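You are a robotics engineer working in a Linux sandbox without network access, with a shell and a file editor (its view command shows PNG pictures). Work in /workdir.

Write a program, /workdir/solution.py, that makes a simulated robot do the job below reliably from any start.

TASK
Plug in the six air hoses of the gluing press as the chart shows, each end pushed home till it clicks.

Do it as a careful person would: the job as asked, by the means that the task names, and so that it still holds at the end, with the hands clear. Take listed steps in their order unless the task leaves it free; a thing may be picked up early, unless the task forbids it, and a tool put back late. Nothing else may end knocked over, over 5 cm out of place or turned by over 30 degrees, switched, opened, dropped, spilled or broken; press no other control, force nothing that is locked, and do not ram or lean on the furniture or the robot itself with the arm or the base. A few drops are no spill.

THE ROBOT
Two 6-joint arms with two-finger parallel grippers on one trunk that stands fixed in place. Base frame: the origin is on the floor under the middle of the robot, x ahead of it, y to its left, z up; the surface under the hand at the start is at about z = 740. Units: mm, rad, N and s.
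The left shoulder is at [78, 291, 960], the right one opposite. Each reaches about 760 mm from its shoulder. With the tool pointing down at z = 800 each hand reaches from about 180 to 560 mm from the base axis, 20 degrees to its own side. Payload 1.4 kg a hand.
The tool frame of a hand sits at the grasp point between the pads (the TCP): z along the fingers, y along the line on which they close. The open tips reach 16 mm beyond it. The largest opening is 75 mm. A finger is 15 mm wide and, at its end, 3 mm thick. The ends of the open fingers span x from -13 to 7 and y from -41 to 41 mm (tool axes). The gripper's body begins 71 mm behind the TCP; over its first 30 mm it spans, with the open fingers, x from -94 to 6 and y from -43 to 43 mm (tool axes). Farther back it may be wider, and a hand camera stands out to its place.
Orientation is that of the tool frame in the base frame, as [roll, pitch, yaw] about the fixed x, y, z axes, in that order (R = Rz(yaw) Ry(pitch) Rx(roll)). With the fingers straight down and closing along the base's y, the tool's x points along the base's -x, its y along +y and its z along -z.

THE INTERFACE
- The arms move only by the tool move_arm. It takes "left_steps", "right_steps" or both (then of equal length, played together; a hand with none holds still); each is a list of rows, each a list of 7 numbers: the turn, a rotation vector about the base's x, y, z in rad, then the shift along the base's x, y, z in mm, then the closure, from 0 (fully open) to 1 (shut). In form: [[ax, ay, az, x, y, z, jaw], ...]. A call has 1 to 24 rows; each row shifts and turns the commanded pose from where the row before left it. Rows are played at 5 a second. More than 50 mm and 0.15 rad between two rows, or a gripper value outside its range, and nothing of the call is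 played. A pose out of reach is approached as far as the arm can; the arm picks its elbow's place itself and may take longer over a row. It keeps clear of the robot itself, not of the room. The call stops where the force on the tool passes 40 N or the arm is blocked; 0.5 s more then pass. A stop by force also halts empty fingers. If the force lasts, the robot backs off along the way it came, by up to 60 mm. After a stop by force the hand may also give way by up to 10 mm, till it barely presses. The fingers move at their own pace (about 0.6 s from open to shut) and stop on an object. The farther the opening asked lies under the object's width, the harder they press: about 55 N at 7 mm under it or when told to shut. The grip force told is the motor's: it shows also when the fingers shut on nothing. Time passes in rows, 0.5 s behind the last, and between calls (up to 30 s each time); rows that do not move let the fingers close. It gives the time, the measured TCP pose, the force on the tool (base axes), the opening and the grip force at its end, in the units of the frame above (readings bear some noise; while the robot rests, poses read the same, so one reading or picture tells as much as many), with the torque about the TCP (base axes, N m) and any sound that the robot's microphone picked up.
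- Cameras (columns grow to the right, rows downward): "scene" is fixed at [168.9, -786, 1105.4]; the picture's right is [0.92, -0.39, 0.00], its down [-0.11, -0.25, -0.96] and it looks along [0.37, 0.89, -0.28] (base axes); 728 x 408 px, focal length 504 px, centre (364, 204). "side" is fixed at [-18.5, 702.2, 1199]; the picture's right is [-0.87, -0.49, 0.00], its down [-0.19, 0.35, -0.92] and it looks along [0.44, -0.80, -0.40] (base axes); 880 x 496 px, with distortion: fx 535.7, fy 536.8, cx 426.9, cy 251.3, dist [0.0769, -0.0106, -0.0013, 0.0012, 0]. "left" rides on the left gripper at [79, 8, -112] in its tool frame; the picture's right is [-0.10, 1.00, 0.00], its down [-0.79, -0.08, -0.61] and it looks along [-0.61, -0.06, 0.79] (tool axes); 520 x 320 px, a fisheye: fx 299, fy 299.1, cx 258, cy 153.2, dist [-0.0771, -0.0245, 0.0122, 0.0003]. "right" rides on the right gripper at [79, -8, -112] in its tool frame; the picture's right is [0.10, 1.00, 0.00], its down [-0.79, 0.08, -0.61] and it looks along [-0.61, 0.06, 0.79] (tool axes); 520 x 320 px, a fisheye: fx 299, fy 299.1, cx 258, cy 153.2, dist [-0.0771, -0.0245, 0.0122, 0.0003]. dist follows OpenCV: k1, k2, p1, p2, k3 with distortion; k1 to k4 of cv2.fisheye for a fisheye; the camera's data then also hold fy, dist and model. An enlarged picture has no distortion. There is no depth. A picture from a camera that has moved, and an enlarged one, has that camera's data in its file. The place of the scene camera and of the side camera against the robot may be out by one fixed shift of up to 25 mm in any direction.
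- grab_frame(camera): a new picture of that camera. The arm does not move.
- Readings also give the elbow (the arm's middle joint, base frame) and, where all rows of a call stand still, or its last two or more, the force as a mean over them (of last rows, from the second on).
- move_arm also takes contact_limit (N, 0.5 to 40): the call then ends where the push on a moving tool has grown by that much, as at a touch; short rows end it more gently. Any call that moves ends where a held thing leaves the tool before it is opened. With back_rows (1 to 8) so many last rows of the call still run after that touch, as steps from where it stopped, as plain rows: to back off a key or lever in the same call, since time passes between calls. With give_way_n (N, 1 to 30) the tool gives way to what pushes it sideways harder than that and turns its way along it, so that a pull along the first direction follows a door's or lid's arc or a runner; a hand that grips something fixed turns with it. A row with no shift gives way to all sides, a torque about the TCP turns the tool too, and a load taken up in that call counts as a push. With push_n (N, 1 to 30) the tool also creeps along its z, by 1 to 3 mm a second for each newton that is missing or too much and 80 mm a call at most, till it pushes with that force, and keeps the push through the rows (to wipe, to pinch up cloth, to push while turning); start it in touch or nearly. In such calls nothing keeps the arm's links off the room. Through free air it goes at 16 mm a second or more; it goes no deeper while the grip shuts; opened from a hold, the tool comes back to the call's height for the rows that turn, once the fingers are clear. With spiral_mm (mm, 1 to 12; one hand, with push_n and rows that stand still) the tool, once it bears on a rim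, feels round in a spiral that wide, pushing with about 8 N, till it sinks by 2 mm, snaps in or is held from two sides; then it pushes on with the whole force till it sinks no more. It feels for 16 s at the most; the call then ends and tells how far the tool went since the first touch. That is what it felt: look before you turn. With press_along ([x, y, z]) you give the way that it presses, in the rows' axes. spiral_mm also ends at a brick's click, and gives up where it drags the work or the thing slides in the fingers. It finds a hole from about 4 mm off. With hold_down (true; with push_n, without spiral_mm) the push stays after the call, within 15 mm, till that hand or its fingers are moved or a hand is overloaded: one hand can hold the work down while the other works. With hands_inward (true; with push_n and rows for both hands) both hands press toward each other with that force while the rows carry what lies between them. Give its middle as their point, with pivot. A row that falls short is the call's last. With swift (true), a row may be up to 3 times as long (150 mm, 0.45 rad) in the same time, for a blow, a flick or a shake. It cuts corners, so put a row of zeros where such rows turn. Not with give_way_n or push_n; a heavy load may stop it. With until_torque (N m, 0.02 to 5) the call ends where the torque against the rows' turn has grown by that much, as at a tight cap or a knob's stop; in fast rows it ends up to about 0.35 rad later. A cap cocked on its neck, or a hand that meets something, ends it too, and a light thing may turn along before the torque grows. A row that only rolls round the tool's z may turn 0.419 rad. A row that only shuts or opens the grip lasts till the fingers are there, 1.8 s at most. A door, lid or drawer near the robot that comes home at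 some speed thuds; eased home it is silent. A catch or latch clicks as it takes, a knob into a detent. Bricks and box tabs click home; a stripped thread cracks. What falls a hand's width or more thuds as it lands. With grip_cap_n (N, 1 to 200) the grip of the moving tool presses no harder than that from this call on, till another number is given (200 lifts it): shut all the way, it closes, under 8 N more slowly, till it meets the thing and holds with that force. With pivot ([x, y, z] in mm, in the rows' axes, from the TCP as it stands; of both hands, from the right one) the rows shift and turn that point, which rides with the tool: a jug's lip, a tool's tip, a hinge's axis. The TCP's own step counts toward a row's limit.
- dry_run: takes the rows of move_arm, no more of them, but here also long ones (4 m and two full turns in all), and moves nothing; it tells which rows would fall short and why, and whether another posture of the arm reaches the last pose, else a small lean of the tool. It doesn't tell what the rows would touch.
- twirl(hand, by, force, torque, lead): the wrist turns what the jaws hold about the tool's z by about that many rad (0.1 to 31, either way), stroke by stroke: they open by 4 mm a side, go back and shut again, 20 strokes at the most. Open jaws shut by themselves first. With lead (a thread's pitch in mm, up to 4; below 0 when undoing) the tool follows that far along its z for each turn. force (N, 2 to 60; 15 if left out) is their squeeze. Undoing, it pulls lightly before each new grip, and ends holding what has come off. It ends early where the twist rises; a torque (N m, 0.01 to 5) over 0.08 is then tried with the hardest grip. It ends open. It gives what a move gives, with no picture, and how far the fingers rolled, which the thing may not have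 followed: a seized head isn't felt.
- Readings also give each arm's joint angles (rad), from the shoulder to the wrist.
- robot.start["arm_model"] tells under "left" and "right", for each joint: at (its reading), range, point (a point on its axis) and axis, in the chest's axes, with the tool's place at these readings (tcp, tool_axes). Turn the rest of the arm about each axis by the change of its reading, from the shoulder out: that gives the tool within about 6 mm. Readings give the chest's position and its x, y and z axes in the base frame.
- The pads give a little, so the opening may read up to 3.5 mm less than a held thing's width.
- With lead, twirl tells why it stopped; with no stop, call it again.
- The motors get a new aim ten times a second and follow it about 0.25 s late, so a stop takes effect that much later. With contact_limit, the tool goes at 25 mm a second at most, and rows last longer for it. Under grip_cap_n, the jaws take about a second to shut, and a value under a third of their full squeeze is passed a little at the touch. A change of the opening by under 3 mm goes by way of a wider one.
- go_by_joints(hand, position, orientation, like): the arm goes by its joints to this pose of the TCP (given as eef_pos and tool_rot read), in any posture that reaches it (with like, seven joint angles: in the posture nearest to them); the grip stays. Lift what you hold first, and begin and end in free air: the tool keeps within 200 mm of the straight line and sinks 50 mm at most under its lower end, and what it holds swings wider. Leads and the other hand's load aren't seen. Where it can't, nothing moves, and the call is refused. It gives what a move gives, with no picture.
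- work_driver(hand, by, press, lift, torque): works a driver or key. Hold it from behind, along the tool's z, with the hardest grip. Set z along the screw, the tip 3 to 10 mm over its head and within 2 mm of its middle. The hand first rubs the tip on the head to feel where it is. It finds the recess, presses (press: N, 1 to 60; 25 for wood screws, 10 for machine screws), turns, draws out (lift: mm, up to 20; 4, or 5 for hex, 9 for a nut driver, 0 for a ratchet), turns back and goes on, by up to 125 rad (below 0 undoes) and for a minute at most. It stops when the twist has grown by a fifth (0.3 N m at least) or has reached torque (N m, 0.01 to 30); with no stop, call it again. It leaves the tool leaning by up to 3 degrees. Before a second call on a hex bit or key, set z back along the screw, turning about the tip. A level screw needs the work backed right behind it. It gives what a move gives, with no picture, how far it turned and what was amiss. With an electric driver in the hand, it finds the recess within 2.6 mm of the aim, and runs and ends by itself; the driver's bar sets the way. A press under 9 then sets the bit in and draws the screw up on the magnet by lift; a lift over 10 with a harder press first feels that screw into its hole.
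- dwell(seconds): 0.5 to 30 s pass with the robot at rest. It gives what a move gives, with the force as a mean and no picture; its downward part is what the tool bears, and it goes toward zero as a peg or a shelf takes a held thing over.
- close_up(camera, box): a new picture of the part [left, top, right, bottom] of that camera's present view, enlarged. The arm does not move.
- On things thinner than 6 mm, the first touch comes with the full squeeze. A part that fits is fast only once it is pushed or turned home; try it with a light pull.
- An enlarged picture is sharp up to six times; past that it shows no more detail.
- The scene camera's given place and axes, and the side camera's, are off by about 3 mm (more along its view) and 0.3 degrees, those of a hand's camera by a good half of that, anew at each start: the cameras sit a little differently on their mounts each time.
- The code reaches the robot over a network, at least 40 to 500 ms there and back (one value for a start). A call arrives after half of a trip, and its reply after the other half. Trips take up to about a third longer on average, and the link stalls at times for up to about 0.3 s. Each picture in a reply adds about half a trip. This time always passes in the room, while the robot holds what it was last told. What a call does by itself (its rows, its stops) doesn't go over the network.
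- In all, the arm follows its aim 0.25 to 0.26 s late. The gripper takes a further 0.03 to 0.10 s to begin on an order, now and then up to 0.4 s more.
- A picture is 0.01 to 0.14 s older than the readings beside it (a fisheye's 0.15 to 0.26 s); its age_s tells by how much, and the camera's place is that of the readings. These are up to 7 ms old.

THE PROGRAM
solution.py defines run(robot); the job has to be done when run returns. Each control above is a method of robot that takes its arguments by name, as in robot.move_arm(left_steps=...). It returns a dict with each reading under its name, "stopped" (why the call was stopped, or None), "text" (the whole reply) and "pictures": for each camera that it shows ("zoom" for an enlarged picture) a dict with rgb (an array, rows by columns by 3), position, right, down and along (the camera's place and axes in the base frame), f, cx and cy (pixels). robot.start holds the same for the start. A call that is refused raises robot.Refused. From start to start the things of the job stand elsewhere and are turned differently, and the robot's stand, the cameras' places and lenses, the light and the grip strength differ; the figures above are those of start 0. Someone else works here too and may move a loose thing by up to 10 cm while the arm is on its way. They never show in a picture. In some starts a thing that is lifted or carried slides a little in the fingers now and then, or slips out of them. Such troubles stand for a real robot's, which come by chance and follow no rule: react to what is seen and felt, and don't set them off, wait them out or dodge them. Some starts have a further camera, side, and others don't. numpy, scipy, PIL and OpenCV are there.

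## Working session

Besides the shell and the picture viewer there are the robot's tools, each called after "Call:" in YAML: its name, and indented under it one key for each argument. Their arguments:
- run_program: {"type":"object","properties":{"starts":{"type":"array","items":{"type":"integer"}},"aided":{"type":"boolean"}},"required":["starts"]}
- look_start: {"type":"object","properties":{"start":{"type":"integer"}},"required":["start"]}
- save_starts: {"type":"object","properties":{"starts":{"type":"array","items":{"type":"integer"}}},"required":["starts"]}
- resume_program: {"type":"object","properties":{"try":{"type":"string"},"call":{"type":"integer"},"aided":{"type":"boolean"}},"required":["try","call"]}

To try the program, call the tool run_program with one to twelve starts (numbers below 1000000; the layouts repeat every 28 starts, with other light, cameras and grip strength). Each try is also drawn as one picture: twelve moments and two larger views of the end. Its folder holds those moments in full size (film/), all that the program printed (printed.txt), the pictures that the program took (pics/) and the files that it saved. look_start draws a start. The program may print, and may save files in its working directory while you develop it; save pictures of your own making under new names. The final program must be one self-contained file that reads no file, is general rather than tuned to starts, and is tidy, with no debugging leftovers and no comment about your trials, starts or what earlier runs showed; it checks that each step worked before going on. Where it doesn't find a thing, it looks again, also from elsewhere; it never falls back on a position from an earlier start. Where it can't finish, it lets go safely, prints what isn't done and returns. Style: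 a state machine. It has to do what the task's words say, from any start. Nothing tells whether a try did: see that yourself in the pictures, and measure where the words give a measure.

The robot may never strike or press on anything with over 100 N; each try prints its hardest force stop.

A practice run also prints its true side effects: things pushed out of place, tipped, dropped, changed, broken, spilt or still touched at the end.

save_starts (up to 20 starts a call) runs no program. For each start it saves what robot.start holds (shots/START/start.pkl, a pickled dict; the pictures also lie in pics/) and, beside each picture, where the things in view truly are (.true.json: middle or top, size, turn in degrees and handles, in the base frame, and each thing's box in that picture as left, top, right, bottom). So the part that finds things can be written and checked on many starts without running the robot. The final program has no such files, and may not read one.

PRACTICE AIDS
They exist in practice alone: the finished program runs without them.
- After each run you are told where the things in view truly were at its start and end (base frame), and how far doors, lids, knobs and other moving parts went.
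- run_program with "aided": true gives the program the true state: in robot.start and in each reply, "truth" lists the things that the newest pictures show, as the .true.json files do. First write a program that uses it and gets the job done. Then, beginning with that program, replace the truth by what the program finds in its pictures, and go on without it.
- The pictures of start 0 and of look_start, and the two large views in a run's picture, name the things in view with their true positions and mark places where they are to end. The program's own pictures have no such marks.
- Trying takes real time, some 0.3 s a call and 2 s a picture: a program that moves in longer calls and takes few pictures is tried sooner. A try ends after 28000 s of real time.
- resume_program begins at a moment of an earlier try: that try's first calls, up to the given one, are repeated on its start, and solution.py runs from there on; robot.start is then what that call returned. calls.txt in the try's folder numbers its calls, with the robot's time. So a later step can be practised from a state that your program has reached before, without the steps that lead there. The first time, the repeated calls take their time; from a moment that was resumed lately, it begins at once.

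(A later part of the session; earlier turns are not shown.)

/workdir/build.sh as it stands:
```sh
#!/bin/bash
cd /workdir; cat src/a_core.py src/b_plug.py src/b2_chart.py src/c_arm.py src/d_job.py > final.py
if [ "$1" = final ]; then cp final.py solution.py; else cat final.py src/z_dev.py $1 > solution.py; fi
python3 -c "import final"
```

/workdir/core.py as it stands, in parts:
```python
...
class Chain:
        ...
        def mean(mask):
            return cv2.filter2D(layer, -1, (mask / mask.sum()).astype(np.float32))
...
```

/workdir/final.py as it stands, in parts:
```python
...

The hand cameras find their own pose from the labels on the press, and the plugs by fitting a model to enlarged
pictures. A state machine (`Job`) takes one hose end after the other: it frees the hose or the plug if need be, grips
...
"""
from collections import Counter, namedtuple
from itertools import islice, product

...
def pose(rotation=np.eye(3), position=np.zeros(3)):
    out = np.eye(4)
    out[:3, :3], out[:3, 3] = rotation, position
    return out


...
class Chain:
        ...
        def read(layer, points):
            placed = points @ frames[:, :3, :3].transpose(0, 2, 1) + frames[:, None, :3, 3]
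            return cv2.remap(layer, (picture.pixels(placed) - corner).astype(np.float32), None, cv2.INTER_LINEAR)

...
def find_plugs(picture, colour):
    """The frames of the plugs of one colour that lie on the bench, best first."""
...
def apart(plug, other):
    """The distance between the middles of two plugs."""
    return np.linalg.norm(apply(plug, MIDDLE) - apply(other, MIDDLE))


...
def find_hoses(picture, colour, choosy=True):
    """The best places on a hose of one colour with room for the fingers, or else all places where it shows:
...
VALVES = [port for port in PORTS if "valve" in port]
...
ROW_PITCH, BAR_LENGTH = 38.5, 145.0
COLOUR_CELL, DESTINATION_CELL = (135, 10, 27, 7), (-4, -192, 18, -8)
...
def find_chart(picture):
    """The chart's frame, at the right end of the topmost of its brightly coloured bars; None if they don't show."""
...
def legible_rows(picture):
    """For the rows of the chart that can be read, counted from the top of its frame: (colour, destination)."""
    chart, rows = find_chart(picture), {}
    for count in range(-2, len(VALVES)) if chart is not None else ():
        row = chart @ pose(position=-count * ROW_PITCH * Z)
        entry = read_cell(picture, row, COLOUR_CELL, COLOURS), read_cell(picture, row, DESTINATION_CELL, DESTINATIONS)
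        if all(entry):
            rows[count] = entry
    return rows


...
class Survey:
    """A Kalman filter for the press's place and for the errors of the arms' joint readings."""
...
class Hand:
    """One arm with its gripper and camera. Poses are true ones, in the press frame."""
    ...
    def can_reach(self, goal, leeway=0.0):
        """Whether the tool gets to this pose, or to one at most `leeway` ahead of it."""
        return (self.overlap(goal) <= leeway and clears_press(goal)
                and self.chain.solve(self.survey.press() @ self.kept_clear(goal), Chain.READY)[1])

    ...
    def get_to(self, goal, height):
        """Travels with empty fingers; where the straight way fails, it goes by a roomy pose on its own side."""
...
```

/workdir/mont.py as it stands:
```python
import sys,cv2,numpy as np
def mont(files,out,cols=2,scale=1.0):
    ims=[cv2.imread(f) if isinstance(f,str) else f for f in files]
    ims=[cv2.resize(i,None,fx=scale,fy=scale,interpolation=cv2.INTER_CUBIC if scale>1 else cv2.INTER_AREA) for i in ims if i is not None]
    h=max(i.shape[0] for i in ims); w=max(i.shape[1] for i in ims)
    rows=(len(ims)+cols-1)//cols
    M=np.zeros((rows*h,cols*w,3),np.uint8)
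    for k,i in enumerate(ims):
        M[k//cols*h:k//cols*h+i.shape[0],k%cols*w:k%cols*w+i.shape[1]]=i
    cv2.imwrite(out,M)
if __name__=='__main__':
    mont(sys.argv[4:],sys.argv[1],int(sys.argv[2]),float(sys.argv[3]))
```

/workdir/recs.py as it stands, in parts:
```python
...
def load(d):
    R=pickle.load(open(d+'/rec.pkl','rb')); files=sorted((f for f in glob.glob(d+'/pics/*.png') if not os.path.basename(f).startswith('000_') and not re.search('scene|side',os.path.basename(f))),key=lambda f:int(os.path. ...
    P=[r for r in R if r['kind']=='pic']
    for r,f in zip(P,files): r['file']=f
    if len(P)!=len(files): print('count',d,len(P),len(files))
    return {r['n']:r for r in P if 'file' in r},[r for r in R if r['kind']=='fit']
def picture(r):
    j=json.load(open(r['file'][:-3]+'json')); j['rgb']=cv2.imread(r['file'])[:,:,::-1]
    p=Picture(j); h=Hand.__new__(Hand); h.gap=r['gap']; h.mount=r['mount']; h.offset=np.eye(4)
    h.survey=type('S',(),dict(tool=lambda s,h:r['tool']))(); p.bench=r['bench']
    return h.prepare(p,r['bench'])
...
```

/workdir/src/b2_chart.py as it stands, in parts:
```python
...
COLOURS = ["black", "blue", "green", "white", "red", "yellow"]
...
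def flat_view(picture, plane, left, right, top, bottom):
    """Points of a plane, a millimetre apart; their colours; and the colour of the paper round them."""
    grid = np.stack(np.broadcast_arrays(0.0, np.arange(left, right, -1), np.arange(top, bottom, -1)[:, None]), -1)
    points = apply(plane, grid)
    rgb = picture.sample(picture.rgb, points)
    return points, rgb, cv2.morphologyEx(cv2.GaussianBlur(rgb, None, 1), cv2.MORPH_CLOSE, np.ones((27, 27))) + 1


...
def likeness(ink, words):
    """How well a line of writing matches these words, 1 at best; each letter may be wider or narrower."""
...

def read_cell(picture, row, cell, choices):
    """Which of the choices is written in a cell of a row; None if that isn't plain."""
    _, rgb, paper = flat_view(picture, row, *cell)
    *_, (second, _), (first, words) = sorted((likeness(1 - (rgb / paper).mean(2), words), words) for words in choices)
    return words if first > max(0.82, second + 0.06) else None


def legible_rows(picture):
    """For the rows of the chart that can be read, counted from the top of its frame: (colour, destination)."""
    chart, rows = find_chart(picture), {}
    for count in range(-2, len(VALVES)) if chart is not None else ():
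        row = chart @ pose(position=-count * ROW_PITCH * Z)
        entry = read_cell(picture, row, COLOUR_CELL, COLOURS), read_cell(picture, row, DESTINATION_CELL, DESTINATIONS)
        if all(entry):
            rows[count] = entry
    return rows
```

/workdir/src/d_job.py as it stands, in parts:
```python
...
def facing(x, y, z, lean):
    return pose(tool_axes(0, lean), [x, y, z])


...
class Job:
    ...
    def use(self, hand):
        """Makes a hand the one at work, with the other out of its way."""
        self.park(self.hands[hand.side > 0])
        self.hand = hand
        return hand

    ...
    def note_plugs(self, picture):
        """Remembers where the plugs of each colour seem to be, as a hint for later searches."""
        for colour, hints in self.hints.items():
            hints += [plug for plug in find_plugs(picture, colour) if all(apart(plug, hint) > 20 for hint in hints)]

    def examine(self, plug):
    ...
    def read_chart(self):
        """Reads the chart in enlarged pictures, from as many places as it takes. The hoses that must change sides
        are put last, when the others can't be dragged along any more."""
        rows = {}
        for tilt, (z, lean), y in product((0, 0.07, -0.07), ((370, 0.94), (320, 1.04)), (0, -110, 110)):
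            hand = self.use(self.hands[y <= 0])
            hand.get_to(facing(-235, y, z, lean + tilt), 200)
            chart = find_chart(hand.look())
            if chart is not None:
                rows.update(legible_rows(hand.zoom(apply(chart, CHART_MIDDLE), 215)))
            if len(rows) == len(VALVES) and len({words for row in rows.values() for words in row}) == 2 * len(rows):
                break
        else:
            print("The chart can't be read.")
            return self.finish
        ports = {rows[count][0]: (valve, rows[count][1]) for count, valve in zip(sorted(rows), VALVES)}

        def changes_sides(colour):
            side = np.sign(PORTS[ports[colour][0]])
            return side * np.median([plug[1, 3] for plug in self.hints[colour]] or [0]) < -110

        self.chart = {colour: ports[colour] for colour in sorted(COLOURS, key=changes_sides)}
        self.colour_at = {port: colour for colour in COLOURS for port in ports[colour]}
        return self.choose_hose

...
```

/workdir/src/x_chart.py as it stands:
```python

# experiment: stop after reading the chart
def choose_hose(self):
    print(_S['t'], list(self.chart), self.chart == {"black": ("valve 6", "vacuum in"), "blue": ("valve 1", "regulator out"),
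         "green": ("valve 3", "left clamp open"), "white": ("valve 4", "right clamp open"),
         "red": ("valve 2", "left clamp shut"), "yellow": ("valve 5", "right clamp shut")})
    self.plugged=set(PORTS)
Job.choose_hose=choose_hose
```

View /workdir/tmp/a.png

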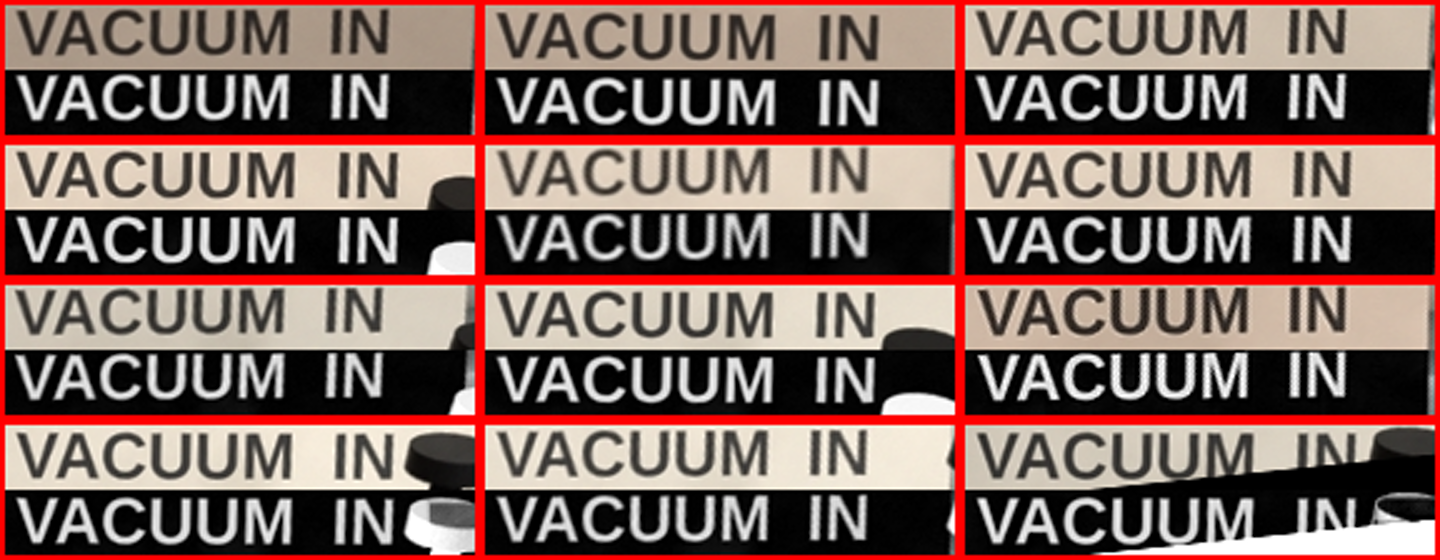

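```bash
cd /workdir; python3 - <<'E'
p='/workdir/src/b2_chart.py'; s=open(p).read()
a=s[s.index('def read_cell'):s.index('def legible_rows')]
b='''def read_cell(picture, row, cell, choices):
    """Which of the choices is written in a cell of a row; None if that isn't plain. What reaches into the cell from
    the right isn't writing."""
    _, rgb, paper = flat_view(picture, row, *cell)
    ink = 1 - (rgb / paper).mean(2)
    ink = ink[:, :np.nonzero(ink.max(0) < 0.2)[0].max(initial=0) + 1]
    *_, (second, _), (first, words) = sorted((likeness(ink, words), words) for words in choices)
    return words if first > max(0.82, second + 0.06) else None


'''
open(p,'w').write(s.replace(a,b))
E
./build.sh src/x_chart.py
cat > t_ch4.py <<'E'
from recs import *
T=dict(enumerate([('blue','regulator out'),('red','left clamp shut'),('green','left clamp open'),('white','right clamp open'),('yellow','right clamp shut'),('black','vacuum in')]))
rng=np.random.default_rng(0)
for blur,noise,gain in ((0,0,1),(1.0,4,.7),(1.6,6,1.5)):
  out=[]; wrong=0
  for d in sorted(glob.glob('runs/02[345]_*')):
    P,F=load(d)
    for n,r in P.items():
        if r['zoom'] and r['state'] in('read_chart','choose_hose'):
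            p=picture(r)
            if blur: p.rgb=np.clip(cv2.GaussianBlur(p.rgb,None,blur)*gain+noise*rng.standard_normal(p.rgb.shape),0,255).astype(np.float32)
            R=legible_rows(p); wrong+=sum(T.get(k)!=v for k,v in R.items()); out.append(len(R))
  print(blur,'wrong',wrong,out)
E
python3 t_ch4.py
cat > t_side.py <<'E'
from recs import *
from multiprocessing import Pool
def one(d):
    try: P,F=load(d)
    except Exception as e: return None
    pics=[picture(r) for r in P.values() if r['state']=='get_bearings' and r['sighted']]
    o=[]
    for c in COLOURS:
        ys=[pl[1,3] for p in pics for pl,_ in find_hoses(p,c)]
        hs=[pl[1,3] for p in pics for pl in find_plugs(p,c)]
        o.append((np.median(ys or [np.nan]),np.median(hs or [np.nan])))
    return o
if __name__=='__main__':
    cv2.setNumThreads(1)
    D=sorted(glob.glob('runs/01[789]_*')+glob.glob('runs/02[245]_*'))
    R=np.array([r for r in Pool(6).map(one,D) if r]); print(R.shape)
    for k,c in enumerate(COLOURS):
        for j,nm in enumerate(('hoses','plugs')): v=np.sort(R[:,k,j]); print(c,nm,v[:3],v[~np.isnan(v)][-3:],np.isnan(v).sum())
E
time python3 t_side.py
```

```text
0 wrong 0 [1, 6, 2, 0, 6, 6, 4, 0, 6, 6, 6, 6, 6, 6, 6, 6, 6, 6, 6, 6, 6, 6, 6, 5, 5, 6, 6, 6, 6, 6, 6, 6, 6, 6, 6, 6, 6, 6, 6, 6, 6, 6, 6, 6, 6, 6, 6]
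1.0 wrong 0 [0, 5, 2, 0, 4, 4, 3, 0, 5, 5, 6, 5, 6, 6, 6, 5, 6, 6, 6, 5, 5, 5, 6, 5, 5, 4, 6, 6, 5, 5, 6, 6, 6, 5, 4, 5, 6, 6, 6, 6, 6, 6, 6, 6, 4, 6, 5]
1.6 wrong 0 [0, 0, 0, 0, 0, 0, 0, 0, 1, 3, 3, 3, 1, 3, 3, 1, 3, 3, 4, 1, 0, 2, 3, 3, 2, 0, 2, 2, 2, 2, 2, 3, 0, 3, 0, 2, 3, 2, 2, 3, 3, 0, 3, 0, 2, 3, 0]
Still running in the background as job /tmp/bash_jobs.1000/5923f0f18f03 (pid 10482).
```

```bash
nproc; uptime; ps aux | grep t_side | head; cat /tmp/bash_jobs.1000/5923f0f18f03/stdout | tail -n +4
```

```text
2
 06:49:12 up 12:33,  0 users,  load average: 6.13, 5.96, 4.81
agent    10632  0.0  0.0   4320  2664 ?        S    06:49   0:00 grep t_side
```

```bash
cat /tmp/bash_jobs.1000/5923f0f18f03/stdout | tail -n +4; ps aux | grep t_side | head -3
```

```text
(no output)
```

```bash
cat /tmp/bash_jobs.1000/5923f0f18f03/stdout | tail -n +4; cat /tmp/bash_jobs.1000/5923f0f18f03/stderr | tail -5
```

```text
(72, 6, 2)
black hoses [-120.5 -119.8 -116. ] [16.  44.5 44.5] 0
black plugs [-109.4 -107.2 -102.5] [16.1 17.8 61.2] 0
blue hoses [116.5 121.8 122.5] [245.5 247.  254.5] 0
blue plugs [130.1 134.6 139.8] [246.2 249.1 249.2] 0
green hoses [-6.5 -6.5 -5. ] [118.  136.  140.5] 0
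green plugs [12.6 12.9 13.1] [160.9 161.  161.1] 0
white hoses [-401.  -389.8 -380. ] [-225.5 -223.2 -207.5] 0
white plugs [-363.8 -363.7 -361.9] [-218.6 -211.7 -187.1] 0
red hoses [-243.5 -240.5 -238.2] [-102.5 -101.   -98. ] 0
red plugs [-228.6 -228.1 -228.1] [-138.6 -104.3 -104.3] 0
yellow hoses [169.  171.2 172. ] [349.  349.  350.5] 0
yellow plugs [166.3 170.1 184.4] [329.4 331.8 335.1] 0

real	25m26.724s
user	49m53.883s
sys	0m14.924s
```

```bash
cd /workdir; python3 - <<'E'
p='/workdir/src/d_job.py'; s=open(p).read()
def rep(a,b,n=1):
    global s
    assert s.count(a)==n,(a,s.count(a)); s=s.replace(a,b)
rep('''            hints += [plug for plug in find_plugs(picture, colour) if all(apart(plug, hint) > 20 for hint in hints)]
''','''            hints += find_plugs(picture, colour)
''')
rep("or [0]) < -110\n\n        self.chart","or [0]) < -85\n\n        self.chart")
open(p,'w').write(s)
E
./build.sh src/x_chart.py
cat > t_ch7.py <<'E'
from recs import *
import final
np.set_printoptions(precision=2)
names=['blue','red','green','white','yellow','black']; dests=['regulator out','left clamp shut','left clamp open','right clamp open','right clamp shut','vacuum in']
rng=np.random.default_rng(0)
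pics=[]
for d in sorted(glob.glob('runs/02[45]_*')):
    P,F=load(d); r=[r for r in P.values() if r['zoom'] and r['state']=='read_chart'][0]; pics.append(picture(r))
for blur,noise,gain in ((0,0,1),(1.0,4,.7),(1.6,6,1.5),(1.6,3,1)):
    S=[]
    for p in pics[::2]+[pics[-8]]:
        q=__import__('copy').copy(p)
        if blur: q.rgb=np.clip(cv2.GaussianBlur(p.rgb,None,blur)*gain+noise*rng.standard_normal(p.rgb.shape),0,255).astype(np.float32)
        f=find_chart(q)
        if f is None: print('none'); continue
        for row in range(6):
            for cell,words in ((COLOUR_CELL,names),(DESTINATION_CELL,dests)):
                _,rgb,paper=flat_view(q,f@pose(position=-row*ROW_PITCH*Z),*cell); ink=1-(rgb/paper).mean(2); ink = ink[:, :np.nonzero(ink.max(0) < 0.2)[0].max(initial=0) + 1]
                s=np.array([likeness(ink,w) for w in words]); S.append((s[row],s[row]-np.delete(s,row).max()))
    S=np.array(S); print(blur,noise,'score',np.percentile(S[:,0],[0,5,50]),'margin',np.percentile(S[:,1],[0,5,50]),'by cell',S[:,0].reshape(-1,12).mean(0))
E
time python3 t_ch7.py
```

```text
0 0 score [0.88 0.89 0.93] margin [0.1  0.11 0.32] by cell [0.92 0.94 0.91 0.94 0.9  0.93 0.91 0.93 0.91 0.93 0.92 0.93]
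1.0 4 score [0.81 0.87 0.91] margin [0.09 0.09 0.29] by cell [0.89 0.91 0.91 0.91 0.87 0.91 0.91 0.92 0.92 0.92 0.92 0.94]
1.6 6 score [0.62 0.72 0.84] margin [0.06 0.07 0.24] by cell [0.7  0.81 0.79 0.83 0.77 0.84 0.87 0.84 0.88 0.86 0.8  0.94]
1.6 3 score [0.57 0.73 0.83] margin [0.04 0.07 0.23] by cell [0.71 0.8  0.79 0.83 0.77 0.84 0.87 0.84 0.89 0.85 0.79 0.94]
real	0m11.806s
user	0m11.678s
sys	0m0.588s
```

```bash
cd /workdir; python3 - <<'E'
def edit(p,*pairs):
    s=open(p).read()
    for a,b in pairs:
        assert s.count(a)==1,(a,s.count(a)); s=s.replace(a,b)
    open(p,'w').write(s)
edit('src/b2_chart.py',("max(0.82, second + 0.06)","max(0.78, second + 0.06)"),
 ('''    """For the rows of the chart that can be read, counted from the top of its frame: (colour, destination)."""
    chart, rows = find_chart(picture), {}
    for count in range(-2, len(VALVES)) if chart is not None else ():
''','''    """For the rows of the chart that can be read, counted down from its frame: (colour, destination)."""
    chart, rows = find_chart(picture), {}
    if chart is None:
        return rows
    for count in range(-2, len(VALVES)):
'''))
edit('src/d_job.py',('''        for tilt, (z, lean), y in product((0, 0.07, -0.07), ((370, 0.94), (320, 1.04)), (0, -110, 110)):
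            hand = self.use(self.hands[y <= 0])
            hand.get_to(facing(-235, y, z, lean + tilt), 200)
''','''        vantages = (-235, 370, 0.94), (-235, 320, 1.04), (-160, 350, 0.95)
        for tilt, (x, z, lean), y in product((0, 0.07, -0.07), vantages, (0, -110, 110)):
            hand = self.use(self.hands[y <= 0])
            hand.get_to(facing(x, y, z, lean + tilt), 200)
'''))
s=open('src/a_core.py').read()
a=s[s.index('The hand cameras find'):s.index('"""\nfrom collections')]
edit('src/a_core.py',(a,'''The hand cameras find their own pose from the labels on the press, read the chart, and find the plugs by fitting a
model to enlarged pictures. A state machine (`Job`) takes one hose end after the other: it frees the hose or the plug if
need be, grips the sleeve, measures how the plug sits in the fingers, and steers it into its port till the click is
heard. At the end every port is inspected, and what is amiss is done again. Lengths are in mm, angles in rad, forces
in N.
'''))
E
./build.sh; python3 mock.py 3 0.2 | tail -2; awk 'length>120' final.py; python3 t_ch4.py; python3 - <<'E'
from recs import *
class R: start=pickle.load(open(f'shots/0/start.pkl','rb'))
H=[Hand(R,n,Survey()) for n in('left','right')]
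print([int(H[y<=0].can_reach(facing(-160,y,350,.95+tilt))) for tilt, y in product((0, 0.07, -0.07), (0, -110, 110))])
E
./build.sh final; cp -r src src_v8; sed -n '/def read_chart/,/def choose_hose/p' solution.py; python3 -m pyflakes solution.py 2>&1 | head
```

```text
The red hose has slipped out of the fingers.
t 764 []
0 wrong 0 [2, 6, 2, 0, 6, 6, 5, 0, 6, 6, 6, 6, 6, 6, 6, 6, 6, 6, 6, 6, 6, 6, 6, 5, 5, 6, 6, 6, 6, 6, 6, 6, 6, 6, 6, 6, 6, 6, 6, 6, 6, 6, 6, 6, 6, 6, 6]
1.0 wrong 0 [1, 5, 2, 0, 5, 6, 4, 0, 6, 5, 6, 6, 6, 6, 6, 5, 6, 6, 6, 6, 5, 6, 6, 5, 5, 6, 6, 6, 5, 5, 6, 6, 6, 5, 6, 6, 6, 6, 6, 6, 6, 6, 6, 6, 5, 6, 6]
1.6 wrong 0 [0, 2, 0, 0, 2, 2, 0, 0, 2, 3, 5, 3, 2, 3, 3, 3, 3, 4, 5, 2, 2, 3, 4, 4, 2, 1, 4, 2, 4, 3, 3, 4, 2, 4, 0, 3, 3, 2, 3, 4, 4, 2, 4, 0, 3, 4, 1]
[1, 1, 1, 1, 1, 1, 1, 1, 1]
    def read_chart(self):
        """Reads the chart in enlarged pictures, from as many places as it takes. The hoses that must change sides
        are put last, when the others can't be dragged along any more."""
        rows = {}
        vantages = (-235, 370, 0.94), (-235, 320, 1.04), (-160, 350, 0.95)
        for tilt, (x, z, lean), y in product((0, 0.07, -0.07), vantages, (0, -110, 110)):
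            hand = self.use(self.hands[y <= 0])
            hand.get_to(facing(x, y, z, lean + tilt), 200)
            chart = find_chart(hand.look())
            if chart is not None:
                rows.update(legible_rows(hand.zoom(apply(chart, CHART_MIDDLE), 215)))
            if len(rows) == len(VALVES) and len({words for row in rows.values() for words in row}) == 2 * len(rows):
                break
        else:
            print("The chart can't be read.")
            return self.finish
        ports = {rows[count][0]: (valve, rows[count][1]) for count, valve in zip(sorted(rows), VALVES)}

        def changes_sides(colour):
            side = np.sign(PORTS[ports[colour][0]])
            return side * np.median([plug[1, 3] for plug in self.hints[colour]] or [0]) < -85

        self.chart = {colour: ports[colour] for colour in sorted(COLOURS, key=changes_sides)}
        self.colour_at = {port: colour for colour in COLOURS for port in ports[colour]}
        return self.choose_hose

    def choose_hose(self):
python3.13: No module named pyflakes
```

```bash
cd /workdir; for d in runs/02[45]_*; do grep -A99 READ_CHART $d/log.txt | grep look; done | awk '{print $3,$4,$5}' | sort | uniq -c
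```

```text
      4 left sighted False
     35 right sighted False
```

Call:
run_program:
  starts: [247,248,249,250,251,233,239,240,226,229,231,244]

```text
start 247: the program ran to its end; ended at 1062 s after 524 calls; force stops 0; side effects: none; picture: runs/026_start247/film.png
truly, at the start (base frame, mm): yellow air hose middle [274.0, 159.0, 744.0]; yellow hose plug middle [390.0, 226.0, 747.0], turned -71.0 degrees; yellow hose plug middle [401.0, 172.0, 747.0], turned -70.0 degrees; blue air hose middle [339.0, 146.0, 747.0]; blue hose plug middle [470.0, 170.0, 747.0], turned -97.0 degrees; blue hose plug middle [459.0, 116.0, 747.0], turned -98.0 degrees; green air hose middle [345.0, 111.0, 743.0]; green hose plug middle [464.0, 59.0, 747.0], turned -124.0 degrees; green hose plug middle [434.0, 14.0, 747.0], turned -123.0 degrees; black air hose middle [300.0, -65.0, 743.0]; black hose plug middle [427.0, -37.0, 747.0], turned -90.0 degrees; black hose plug middle [428.0, -91.0, 747.0], turned -90.0 degrees; red air hose middle [277.0, -244.0, 745.0]; red hose plug middle [385.0, -169.0, 747.0], turned -65.0 degrees; red hose plug middle [402.0, -219.0, 747.0], turned -65.0 degrees; white air hose middle [337.0, -274.0, 743.0]
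truly, at the end (base frame, mm): yellow air hose middle [414.0, -184.0, 761.0]; yellow hose plug middle [526.0, -67.0, 772.0], turned -89.0 degrees; yellow hose plug middle [526.0, -305.0, 772.0], turned -90.0 degrees; blue air hose middle [402.0, 117.0, 757.0]; blue hose plug middle [526.0, 162.0, 772.0], turned -90.0 degrees; blue hose plug middle [526.0, 85.0, 772.0], turned -90.0 degrees; green air hose middle [445.0, 148.0, 760.0]; green hose plug middle [526.0, 9.0, 772.0], turned -90.0 degrees; green hose plug middle [526.0, 285.0, 772.0], turned -89.0 degrees; black air hose middle [400.0, -149.0, 753.0]; black hose plug middle [525.0, -105.0, 772.0], turned -89.0 degrees; black hose plug middle [526.0, -182.0, 772.0], turned -90.0 degrees; red air hose middle [455.0, 124.0, 782.0]; red hose plug middle [526.0, 47.0, 772.0], turned -89.0 degrees; red hose plug middle [526.0, 245.0, 772.0], turned 90.0 degrees; white air hose middle [412.0, -151.0, 760.0]

start 248: the program ran to its end; ended at 849 s after 530 calls; force stops 0; side effects: none; picture: runs/026_start248/film.png
truly, at the start (base frame, mm): yellow air hose middle [325.0, 318.0, 743.0]; yellow hose plug middle [454.0, 297.0, 747.0], turned -111.0 degrees; yellow hose plug middle [434.0, 247.0, 747.0], turned -111.0 degrees; blue air hose middle [353.0, 214.0, 743.0]; blue hose plug middle [482.0, 189.0, 747.0], turned -113.0 degrees; blue hose plug middle [461.0, 140.0, 747.0], turned -113.0 degrees; green air hose middle [354.0, 113.0, 743.0]; green hose plug middle [478.0, 72.0, 747.0], turned -120.0 degrees; green hose plug middle [450.0, 26.0, 747.0], turned -120.0 degrees; black air hose middle [330.0, -23.0, 743.0]; black hose plug middle [459.0, -42.0, 747.0], turned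 -110.0 degrees; black hose plug middle [440.0, -93.0, 747.0], turned -110.0 degrees; red air hose middle [306.0, -235.0, 743.0]; red hose plug middle [415.0, -165.0, 747.0], turned -69.0 degrees; red hose plug middle [434.0, -215.0, 747.0], turned -69.0 degrees; white air hose middle [340.0, -354.0, 743.0]
truly, at the end (base frame, mm): yellow air hose middle [413.0, -186.0, 761.0]; yellow hose plug middle [526.0, -305.0, 772.0], turned 90.0 degrees; yellow hose plug middle [526.0, -67.0, 772.0], turned 90.0 degrees; blue air hose middle [401.0, 124.0, 753.0]; blue hose plug middle [526.0, 162.0, 772.0], turned -90.0 degrees; blue hose plug middle [526.0, 85.0, 772.0], turned -90.0 degrees; green air hose middle [446.0, 147.0, 760.0]; green hose plug middle [526.0, 9.0, 772.0], turned -91.0 degrees; green hose plug middle [526.0, 285.0, 772.0], turned -90.0 degrees; black air hose middle [401.0, -150.0, 754.0]; black hose plug middle [526.0, -105.0, 772.0], turned -90.0 degrees; black hose plug middle [526.0, -182.0, 772.0], turned -90.0 degrees; red air hose middle [408.0, 151.0, 761.0]; red hose plug middle [526.0, 47.0, 772.0], turned 90.0 degrees; red hose plug middle [526.0, 245.0, 772.0], turned 90.0 degrees; white air hose middle [447.0, -187.0, 781.0]

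start 249: the program ran to its end; ended at 1066 s after 519 calls; force stops 0; side effects: none; picture: runs/026_start249/film.png
truly, at the start (base frame, mm): yellow air hose middle [368.0, 344.0, 743.0]; yellow hose plug middle [497.0, 321.0, 747.0], turned -112.0 degrees; yellow hose plug middle [477.0, 271.0, 747.0], turned -112.0 degrees; blue air hose middle [297.0, 141.0, 743.0]; blue hose plug middle [423.0, 172.0, 747.0], turned -88.0 degrees; blue hose plug middle [425.0, 118.0, 747.0], turned -88.0 degrees; green air hose middle [329.0, 51.0, 743.0]; green hose plug middle [456.0, 78.0, 747.0], turned -90.0 degrees; green hose plug middle [456.0, 24.0, 747.0], turned -90.0 degrees; black air hose middle [337.0, -105.0, 743.0]; black hose plug middle [462.0, -67.0, 747.0], turned -85.0 degrees; black hose plug middle [467.0, -121.0, 747.0], turned -85.0 degrees; red air hose middle [321.0, -255.0, 743.0]; red hose plug middle [432.0, -186.0, 747.0], turned -70.0 degrees; red hose plug middle [450.0, -236.0, 747.0], turned -70.0 degrees; white air hose middle [374.0, -364.0, 743.0]
truly, at the end (base frame, mm): yellow air hose middle [415.0, -195.0, 756.0]; yellow hose plug middle [526.0, -67.0, 772.0], turned -89.0 degrees; yellow hose plug middle [526.0, -305.0, 772.0], turned -90.0 degrees; blue air hose middle [404.0, 145.0, 753.0]; blue hose plug middle [526.0, 162.0, 772.0], turned -90.0 degrees; blue hose plug middle [526.0, 85.0, 772.0], turned -90.0 degrees; green air hose middle [430.0, 142.0, 764.0]; green hose plug middle [526.0, 9.0, 772.0], turned -90.0 degrees; green hose plug middle [526.0, 285.0, 772.0], turned -89.0 degrees; black air hose middle [401.0, -148.0, 752.0]; black hose plug middle [526.0, -105.0, 772.0], turned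 -90.0 degrees; black hose plug middle [526.0, -182.0, 772.0], turned -90.0 degrees; red air hose middle [408.0, 150.0, 760.0]; red hose plug middle [525.0, 47.0, 772.0], turned 90.0 degrees; red hose plug middle [526.0, 245.0, 772.0], turned 90.0 degrees; white air hose middle [413.0, -148.0, 757.0]

start 250: the program ran to its end; ended at 853 s after 510 calls; force stops 0; side effects: none; picture: runs/026_start250/film.png
truly, at the start (base frame, mm): yellow air hose middle [347.0, 301.0, 743.0]; yellow hose plug middle [475.0, 331.0, 747.0], turned -89.0 degrees; yellow hose plug middle [476.0, 277.0, 747.0], turned -89.0 degrees; blue air hose middle [332.0, 153.0, 743.0]; blue hose plug middle [434.0, 235.0, 747.0], turned -63.0 degrees; blue hose plug middle [458.0, 186.0, 747.0], turned -63.0 degrees; green air hose middle [354.0, -33.0, 744.0]; green hose plug middle [458.0, 45.0, 747.0], turned -65.0 degrees; green hose plug middle [481.0, -3.0, 747.0], turned -65.0 degrees; black air hose middle [310.0, -81.0, 743.0]; black hose plug middle [439.0, -66.0, 747.0], turned -94.0 degrees; black hose plug middle [434.0, -120.0, 747.0], turned -95.0 degrees; red air hose middle [263.0, -161.0, 743.0]; red hose plug middle [393.0, -160.0, 747.0], turned -101.0 degrees; red hose plug middle [382.0, -213.0, 747.0], turned -101.0 degrees; white air hose middle [354.0, -310.0, 743.0]
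truly, at the end (base frame, mm): yellow air hose middle [423.0, -177.0, 764.0]; yellow hose plug middle [526.0, -305.0, 772.0], turned -90.0 degrees; yellow hose plug middle [526.0, -67.0, 772.0], turned 91.0 degrees; blue air hose middle [400.0, 124.0, 752.0]; blue hose plug middle [525.0, 162.0, 772.0], turned -90.0 degrees; blue hose plug middle [526.0, 85.0, 772.0], turned -90.0 degrees; green air hose middle [421.0, 150.0, 757.0]; green hose plug middle [526.0, 285.0, 772.0], turned -90.0 degrees; green hose plug middle [526.0, 9.0, 772.0], turned -91.0 degrees; black air hose middle [401.0, -141.0, 753.0]; black hose plug middle [526.0, -105.0, 772.0], turned -90.0 degrees; black hose plug middle [526.0, -182.0, 772.0], turned -90.0 degrees; red air hose middle [408.0, 146.0, 759.0]; red hose plug middle [526.0, 245.0, 772.0], turned -90.0 degrees; red hose plug middle [526.0, 47.0, 772.0], turned -89.0 degrees; white air hose middle [413.0, -148.0, 757.0]

start 251: the program ran to its end; ended at 809 s after 486 calls; force stops 0; side effects: none; picture: runs/026_start251/film.png
truly, at the start (base frame, mm): yellow air hose middle [348.0, 310.0, 743.0]; yellow hose plug middle [478.0, 296.0, 747.0], turned -108.0 degrees; yellow hose plug middle [461.0, 245.0, 747.0], turned -108.0 degrees; blue air hose middle [325.0, 206.0, 743.0]; blue hose plug middle [456.0, 194.0, 747.0], turned -107.0 degrees; blue hose plug middle [440.0, 142.0, 747.0], turned -107.0 degrees; green air hose middle [313.0, 5.0, 743.0]; green hose plug middle [436.0, 49.0, 747.0], turned -82.0 degrees; green hose plug middle [443.0, -5.0, 747.0], turned -82.0 degrees; black air hose middle [328.0, -70.0, 743.0]; black hose plug middle [457.0, -46.0, 747.0], turned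 -91.0 degrees; black hose plug middle [455.0, -100.0, 747.0], turned -91.0 degrees; red air hose middle [345.0, -264.0, 743.0]; red hose plug middle [440.0, -175.0, 747.0], turned -59.0 degrees; red hose plug middle [468.0, -221.0, 747.0], turned -59.0 degrees; white air hose middle [324.0, -393.0, 743.0]
truly, at the end (base frame, mm): yellow air hose middle [414.0, -194.0, 759.0]; yellow hose plug middle [526.0, -305.0, 772.0], turned 90.0 degrees; yellow hose plug middle [526.0, -67.0, 772.0], turned 90.0 degrees; blue air hose middle [401.0, 121.0, 753.0]; blue hose plug middle [526.0, 162.0, 772.0], turned -90.0 degrees; blue hose plug middle [526.0, 85.0, 772.0], turned -90.0 degrees; green air hose middle [420.0, 148.0, 758.0]; green hose plug middle [526.0, 285.0, 772.0], turned -90.0 degrees; green hose plug middle [526.0, 9.0, 772.0], turned -91.0 degrees; black air hose middle [401.0, -149.0, 753.0]; black hose plug middle [526.0, -105.0, 772.0], turned -90.0 degrees; black hose plug middle [526.0, -182.0, 772.0], turned -90.0 degrees; red air hose middle [408.0, 147.0, 760.0]; red hose plug middle [526.0, 47.0, 772.0], turned 90.0 degrees; red hose plug middle [526.0, 245.0, 772.0], turned 90.0 degrees; white air hose middle [413.0, -147.0, 757.0]

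start 233: the program ran to its end; ended at 945 s after 529 calls; force stops 0; side effects: none; picture: runs/026_start233/film.png
truly, at the start (base frame, mm): yellow air hose middle [310.0, 268.0, 743.0]; yellow hose plug middle [424.0, 332.0, 747.0], turned -73.0 degrees; yellow hose plug middle [440.0, 280.0, 747.0], turned -73.0 degrees; blue air hose middle [322.0, 174.0, 743.0]; blue hose plug middle [453.0, 167.0, 747.0], turned -105.0 degrees; blue hose plug middle [439.0, 115.0, 747.0], turned -105.0 degrees; green air hose middle [321.0, 32.0, 744.0]; green hose plug middle [445.0, 57.0, 747.0], turned -88.0 degrees; green hose plug middle [451.0, 6.0, 747.0], turned -95.0 degrees; black air hose middle [339.0, -18.0, 743.0]; black hose plug middle [466.0, -59.0, 747.0], turned -117.0 degrees; black hose plug middle [434.0, -101.0, 747.0], turned -111.0 degrees; red air hose middle [332.0, -201.0, 743.0]; red hose plug middle [454.0, -183.0, 747.0], turned -82.0 degrees; red hose plug middle [462.0, -236.0, 747.0], turned -82.0 degrees; white air hose middle [259.0, -248.0, 743.0]
truly, at the end (base frame, mm): yellow air hose middle [432.0, -177.0, 762.0]; yellow hose plug middle [526.0, -305.0, 772.0], turned 90.0 degrees; yellow hose plug middle [526.0, -67.0, 772.0], turned -90.0 degrees; blue air hose middle [401.0, 121.0, 753.0]; blue hose plug middle [526.0, 162.0, 772.0], turned -90.0 degrees; blue hose plug middle [526.0, 85.0, 772.0], turned -90.0 degrees; green air hose middle [421.0, 148.0, 756.0]; green hose plug middle [526.0, 285.0, 772.0], turned -90.0 degrees; green hose plug middle [526.0, 9.0, 772.0], turned -91.0 degrees; black air hose middle [401.0, -141.0, 751.0]; black hose plug middle [526.0, -105.0, 772.0], turned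 -90.0 degrees; black hose plug middle [526.0, -182.0, 772.0], turned -90.0 degrees; red air hose middle [414.0, 167.0, 758.0]; red hose plug middle [526.0, 245.0, 772.0], turned -88.0 degrees; red hose plug middle [526.0, 47.0, 772.0], turned -91.0 degrees; white air hose middle [441.0, -147.0, 765.0]

start 239: the program ran to its end; ended at 845 s after 539 calls; force stops 0; side effects: none; picture: runs/026_start239/film.png
truly, at the start (base frame, mm): yellow air hose middle [282.0, 342.0, 743.0]; yellow hose plug middle [402.0, 290.0, 747.0], turned -125.0 degrees; yellow hose plug middle [371.0, 246.0, 747.0], turned -125.0 degrees; blue air hose middle [358.0, 177.0, 743.0]; blue hose plug middle [488.0, 192.0, 747.0], turned -95.0 degrees; blue hose plug middle [483.0, 138.0, 747.0], turned -95.0 degrees; green air hose middle [314.0, 32.0, 743.0]; green hose plug middle [429.0, 95.0, 747.0], turned -73.0 degrees; green hose plug middle [444.0, 43.0, 747.0], turned -73.0 degrees; black air hose middle [327.0, -67.0, 743.0]; black hose plug middle [444.0, -8.0, 747.0], turned -75.0 degrees; black hose plug middle [458.0, -60.0, 747.0], turned -75.0 degrees; red air hose middle [333.0, -175.0, 743.0]; red hose plug middle [460.0, -146.0, 747.0], turned -89.0 degrees; red hose plug middle [461.0, -200.0, 747.0], turned -89.0 degrees; white air hose middle [321.0, -297.0, 743.0]
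truly, at the end (base frame, mm): yellow air hose middle [435.0, -183.0, 764.0]; yellow hose plug middle [526.0, -67.0, 772.0], turned 90.0 degrees; yellow hose plug middle [526.0, -305.0, 772.0], turned 90.0 degrees; blue air hose middle [401.0, 130.0, 753.0]; blue hose plug middle [526.0, 162.0, 772.0], turned -90.0 degrees; blue hose plug middle [526.0, 85.0, 772.0], turned -91.0 degrees; green air hose middle [427.0, 143.0, 765.0]; green hose plug middle [526.0, 9.0, 772.0], turned 89.0 degrees; green hose plug middle [526.0, 285.0, 772.0], turned -90.0 degrees; black air hose middle [401.0, -146.0, 752.0]; black hose plug middle [526.0, -105.0, 772.0], turned -90.0 degrees; black hose plug middle [526.0, -182.0, 772.0], turned -90.0 degrees; red air hose middle [409.0, 153.0, 760.0]; red hose plug middle [526.0, 47.0, 772.0], turned 90.0 degrees; red hose plug middle [526.0, 245.0, 772.0], turned 90.0 degrees; white air hose middle [413.0, -147.0, 756.0]

start 240: the program ran to its end; ended at 968 s after 514 calls; force stops 0; side effects: none; picture: runs/026_start240/film.png
truly, at the start (base frame, mm): yellow air hose middle [287.0, 261.0, 743.0]; yellow hose plug middle [402.0, 322.0, 747.0], turned -74.0 degrees; yellow hose plug middle [417.0, 270.0, 747.0], turned -74.0 degrees; blue air hose middle [361.0, 189.0, 743.0]; blue hose plug middle [487.0, 226.0, 747.0], turned -84.0 degrees; blue hose plug middle [490.0, 173.0, 747.0], turned -89.0 degrees; green air hose middle [354.0, 95.0, 746.0]; green hose plug middle [481.0, 99.0, 747.0], turned 100.0 degrees; green hose plug middle [471.0, 63.0, 748.0], turned 65.0 degrees; black air hose middle [365.0, 50.0, 743.0]; black hose plug middle [490.0, 11.0, 747.0], turned -121.0 degrees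; black hose plug middle [463.0, -36.0, 747.0], turned -120.0 degrees; red air hose middle [333.0, -214.0, 743.0]; red hose plug middle [453.0, -162.0, 747.0], turned -79.0 degrees; red hose plug middle [464.0, -215.0, 747.0], turned -79.0 degrees; white air hose middle [364.0, -368.0, 743.0]
truly, at the end (base frame, mm): yellow air hose middle [412.0, -189.0, 759.0]; yellow hose plug middle [526.0, -67.0, 772.0], turned -90.0 degrees; yellow hose plug middle [525.0, -305.0, 772.0], turned -90.0 degrees; blue air hose middle [400.0, 127.0, 754.0]; blue hose plug middle [526.0, 162.0, 772.0], turned -90.0 degrees; blue hose plug middle [526.0, 85.0, 772.0], turned -90.0 degrees; green air hose middle [432.0, 135.0, 762.0]; green hose plug middle [526.0, 9.0, 772.0], turned 90.0 degrees; green hose plug middle [526.0, 285.0, 772.0], turned 90.0 degrees; black air hose middle [400.0, -148.0, 753.0]; black hose plug middle [525.0, -105.0, 772.0], turned -90.0 degrees; black hose plug middle [526.0, -182.0, 772.0], turned -90.0 degrees; red air hose middle [426.0, 144.0, 769.0]; red hose plug middle [526.0, 245.0, 772.0], turned 90.0 degrees; red hose plug middle [526.0, 47.0, 772.0], turned 90.0 degrees; white air hose middle [413.0, -148.0, 757.0]

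start 226: the program ran to its end; ended at 891 s after 549 calls; force stops 0; side effects: none; picture: runs/026_start226/film.png
truly, at the start (base frame, mm): yellow air hose middle [256.0, 344.0, 743.0]; yellow hose plug middle [381.0, 299.0, 747.0], turned -120.0 degrees; yellow hose plug middle [354.0, 262.0, 747.0], turned -120.0 degrees; blue air hose middle [300.0, 246.0, 743.0]; blue hose plug middle [424.0, 204.0, 747.0], turned -120.0 degrees; blue hose plug middle [395.0, 158.0, 747.0], turned -122.0 degrees; green air hose middle [352.0, 53.0, 743.0]; green hose plug middle [481.0, 69.0, 747.0], turned -95.0 degrees; green hose plug middle [477.0, 15.0, 747.0], turned -95.0 degrees; black air hose middle [344.0, -105.0, 743.0]; black hose plug middle [456.0, -39.0, 747.0], turned -71.0 degrees; black hose plug middle [473.0, -90.0, 747.0], turned -71.0 degrees; red air hose middle [328.0, -211.0, 744.0]; red hose plug middle [434.0, -174.0, 747.0], turned -62.0 degrees; red hose plug middle [460.0, -222.0, 747.0], turned -62.0 degrees; white air hose middle [265.0, -220.0, 743.0]
truly, at the end (base frame, mm): yellow air hose middle [436.0, -188.0, 763.0]; yellow hose plug middle [526.0, -67.0, 772.0], turned 92.0 degrees; yellow hose plug middle [526.0, -305.0, 772.0], turned 90.0 degrees; blue air hose middle [401.0, 128.0, 753.0]; blue hose plug middle [526.0, 162.0, 772.0], turned -90.0 degrees; blue hose plug middle [526.0, 85.0, 772.0], turned -90.0 degrees; green air hose middle [433.0, 146.0, 762.0]; green hose plug middle [526.0, 9.0, 772.0], turned 90.0 degrees; green hose plug middle [526.0, 285.0, 772.0], turned -90.0 degrees; black air hose middle [401.0, -139.0, 753.0]; black hose plug middle [526.0, -105.0, 772.0], turned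 -90.0 degrees; black hose plug middle [526.0, -182.0, 772.0], turned -90.0 degrees; red air hose middle [414.0, 165.0, 757.0]; red hose plug middle [526.0, 245.0, 772.0], turned -90.0 degrees; red hose plug middle [526.0, 47.0, 772.0], turned -91.0 degrees; white air hose middle [413.0, -147.0, 757.0]

start 229: the program ran to its end; ended at 943 s after 538 calls; force stops 0; side effects: none; picture: runs/026_start229/film.png
truly, at the start (base frame, mm): yellow air hose middle [306.0, 308.0, 743.0]; yellow hose plug middle [437.0, 309.0, 747.0], turned -101.0 degrees; yellow hose plug middle [426.0, 256.0, 747.0], turned -101.0 degrees; blue air hose middle [269.0, 149.0, 743.0]; blue hose plug middle [400.0, 157.0, 747.0], turned -99.0 degrees; blue hose plug middle [392.0, 103.0, 747.0], turned -99.0 degrees; green air hose middle [358.0, 59.0, 743.0]; green hose plug middle [483.0, 104.0, 747.0], turned -87.0 degrees; green hose plug middle [486.0, 50.0, 747.0], turned -87.0 degrees; black air hose middle [329.0, -83.0, 743.0]; black hose plug middle [439.0, -14.0, 747.0], turned -70.0 degrees; black hose plug middle [458.0, -64.0, 747.0], turned -70.0 degrees; red air hose middle [348.0, -189.0, 744.0]; red hose plug middle [456.0, -125.0, 747.0], turned -71.0 degrees; red hose plug middle [481.0, -172.0, 747.0], turned -77.0 degrees; white air hose middle [321.0, -237.0, 744.0]
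truly, at the end (base frame, mm): yellow air hose middle [446.0, -180.0, 767.0]; yellow hose plug middle [525.0, -67.0, 772.0], turned 87.0 degrees; yellow hose plug middle [526.0, -305.0, 772.0], turned -90.0 degrees; blue air hose middle [415.0, 153.0, 752.0]; blue hose plug middle [525.0, 85.0, 772.0], turned -91.0 degrees; blue hose plug middle [526.0, 162.0, 772.0], turned -90.0 degrees; green air hose middle [460.0, 142.0, 763.0]; green hose plug middle [526.0, 9.0, 772.0], turned -91.0 degrees; green hose plug middle [526.0, 285.0, 772.0], turned -90.0 degrees; black air hose middle [401.0, -140.0, 753.0]; black hose plug middle [526.0, -105.0, 772.0], turned -90.0 degrees; black hose plug middle [526.0, -182.0, 772.0], turned -90.0 degrees; red air hose middle [411.0, 153.0, 758.0]; red hose plug middle [526.0, 245.0, 772.0], turned -90.0 degrees; red hose plug middle [526.0, 47.0, 772.0], turned -91.0 degrees; white air hose middle [413.0, -146.0, 755.0]

start 231: the program ran to its end; ended at 850 s after 503 calls; force stops 0; side effects: none; picture: runs/026_start231/film.png
truly, at the start (base frame, mm): yellow air hose middle [320.0, 199.0, 745.0]; yellow hose plug middle [412.0, 290.0, 747.0], turned -57.0 degrees; yellow hose plug middle [444.0, 246.0, 747.0], turned -57.0 degrees; blue air hose middle [359.0, 237.0, 743.0]; blue hose plug middle [483.0, 193.0, 747.0], turned -121.0 degrees; blue hose plug middle [454.0, 147.0, 747.0], turned -121.0 degrees; green air hose middle [294.0, 32.0, 743.0]; green hose plug middle [424.0, 44.0, 747.0], turned -97.0 degrees; green hose plug middle [418.0, -9.0, 747.0], turned -97.0 degrees; black air hose middle [354.0, -58.0, 743.0]; black hose plug middle [480.0, -12.0, 747.0], turned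 -90.0 degrees; black hose plug middle [479.0, -66.0, 747.0], turned -90.0 degrees; red air hose middle [290.0, -168.0, 743.0]; red hose plug middle [418.0, -148.0, 747.0], turned -93.0 degrees; red hose plug middle [415.0, -202.0, 747.0], turned -93.0 degrees; white air hose middle [355.0, -262.0, 743.0]
truly, at the end (base frame, mm): yellow air hose middle [413.0, -187.0, 758.0]; yellow hose plug middle [526.0, -67.0, 772.0], turned -89.0 degrees; yellow hose plug middle [526.0, -305.0, 772.0], turned -90.0 degrees; blue air hose middle [400.0, 121.0, 753.0]; blue hose plug middle [526.0, 162.0, 772.0], turned -90.0 degrees; blue hose plug middle [526.0, 85.0, 772.0], turned -90.0 degrees; green air hose middle [420.0, 148.0, 760.0]; green hose plug middle [526.0, 285.0, 772.0], turned -89.0 degrees; green hose plug middle [526.0, 9.0, 772.0], turned -92.0 degrees; black air hose middle [402.0, -157.0, 753.0]; black hose plug middle [526.0, -105.0, 772.0], turned -90.0 degrees; black hose plug middle [526.0, -182.0, 772.0], turned -90.0 degrees; red air hose middle [409.0, 150.0, 762.0]; red hose plug middle [526.0, 245.0, 772.0], turned -90.0 degrees; red hose plug middle [525.0, 47.0, 772.0], turned -91.0 degrees; white air hose middle [412.0, -148.0, 757.0]

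start 244: the program ran to its end; ended at 1056 s after 658 calls; force stops 0; side effects: none; picture: runs/026_start244/film.png
truly, at the start (base frame, mm): yellow air hose middle [356.0, 327.0, 744.0]; yellow hose plug middle [479.0, 371.0, 747.0], turned -81.0 degrees; yellow hose plug middle [487.0, 317.0, 747.0], turned -83.0 degrees; blue air hose middle [311.0, 251.0, 744.0]; blue hose plug middle [434.0, 216.0, 747.0], turned -119.0 degrees; blue hose plug middle [415.0, 167.0, 747.0], turned -118.0 degrees; green air hose middle [327.0, 89.0, 743.0]; green hose plug middle [456.0, 69.0, 747.0], turned -111.0 degrees; green hose plug middle [437.0, 19.0, 747.0], turned -111.0 degrees; black air hose middle [334.0, -25.0, 743.0]; black hose plug middle [458.0, -67.0, 747.0], turned -120.0 degrees; black hose plug middle [430.0, -113.0, 747.0], turned -120.0 degrees; red air hose middle [259.0, -178.0, 743.0]; red hose plug middle [386.0, -155.0, 747.0], turned -92.0 degrees; red hose plug middle [386.0, -210.0, 747.0], turned -92.0 degrees; white air hose middle [344.0, -207.0, 743.0]
truly, at the end (base frame, mm): yellow air hose middle [413.0, -185.0, 760.0]; yellow hose plug middle [526.0, -67.0, 772.0], turned -90.0 degrees; yellow hose plug middle [525.0, -305.0, 772.0], turned -90.0 degrees; blue air hose middle [402.0, 124.0, 756.0]; blue hose plug middle [525.0, 162.0, 772.0], turned -90.0 degrees; blue hose plug middle [526.0, 85.0, 772.0], turned -90.0 degrees; green air hose middle [422.0, 138.0, 758.0]; green hose plug middle [524.0, 9.0, 772.0], turned 89.0 degrees; green hose plug middle [525.0, 285.0, 772.0], turned -89.0 degrees; black air hose middle [399.0, -141.0, 757.0]; black hose plug middle [525.0, -105.0, 772.0],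 turned -90.0 degrees; black hose plug middle [526.0, -182.0, 772.0], turned -90.0 degrees; red air hose middle [430.0, 122.0, 760.0]; red hose plug middle [526.0, 47.0, 772.0], turned -89.0 degrees; red hose plug middle [526.0, 245.0, 772.0], turned -89.0 degrees; white air hose middle [422.0, -153.0, 759.0]
The yellow hose has slipped out of the fingers.
```

```bash
cd /workdir; cmp solution.py final.py && cmp solution.py runs/026_start244/solution.py && echo same; cat v_end.py; python3 v_end.py runs/026_*; for d in runs/026_*; do echo "$d: $(cat $d/printed.txt | tr '\n' ' ')"; done
```

```text
same
"Last inspection of each run, from the pictures alone (works for the clean build too): the white plugs' close-ups and the wide views."
import sys,glob,os,json,cv2,numpy as np
from mont import mont
ims=[]
for d in sys.argv[1:]:
    fs=sorted((f for f in glob.glob(d+'/pics/*.png') if not os.path.basename(f).startswith('000_') and 'scene' not in f and 'side' not in f),key=lambda f:int(os.path.basename(f).split('_')[0]))
    zs=[f for f in fs if 'zoom' in os.path.basename(f)][-12:]
    for f in zs:
        im=cv2.imread(f); im=np.clip(im*min(2.,115/np.median(im)),0,255).astype(np.uint8)[::-1,::-1]
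        im=cv2.resize(im,(128,128),interpolation=cv2.INTER_AREA); cv2.putText(im,d.split('start')[-1],(2,124),0,.4,(0,255,255)); ims.append(im)
mont(ims,'tmp/a.png',12,1)
runs/026_start226: 
runs/026_start229: 
runs/026_start231: 
runs/026_start233: 
runs/026_start239: 
runs/026_start240: 
runs/026_start244: The yellow hose has slipped out of the fingers. 
runs/026_start247: 
runs/026_start248: 
runs/026_start249: 
runs/026_start250: 
runs/026_start251: 
```

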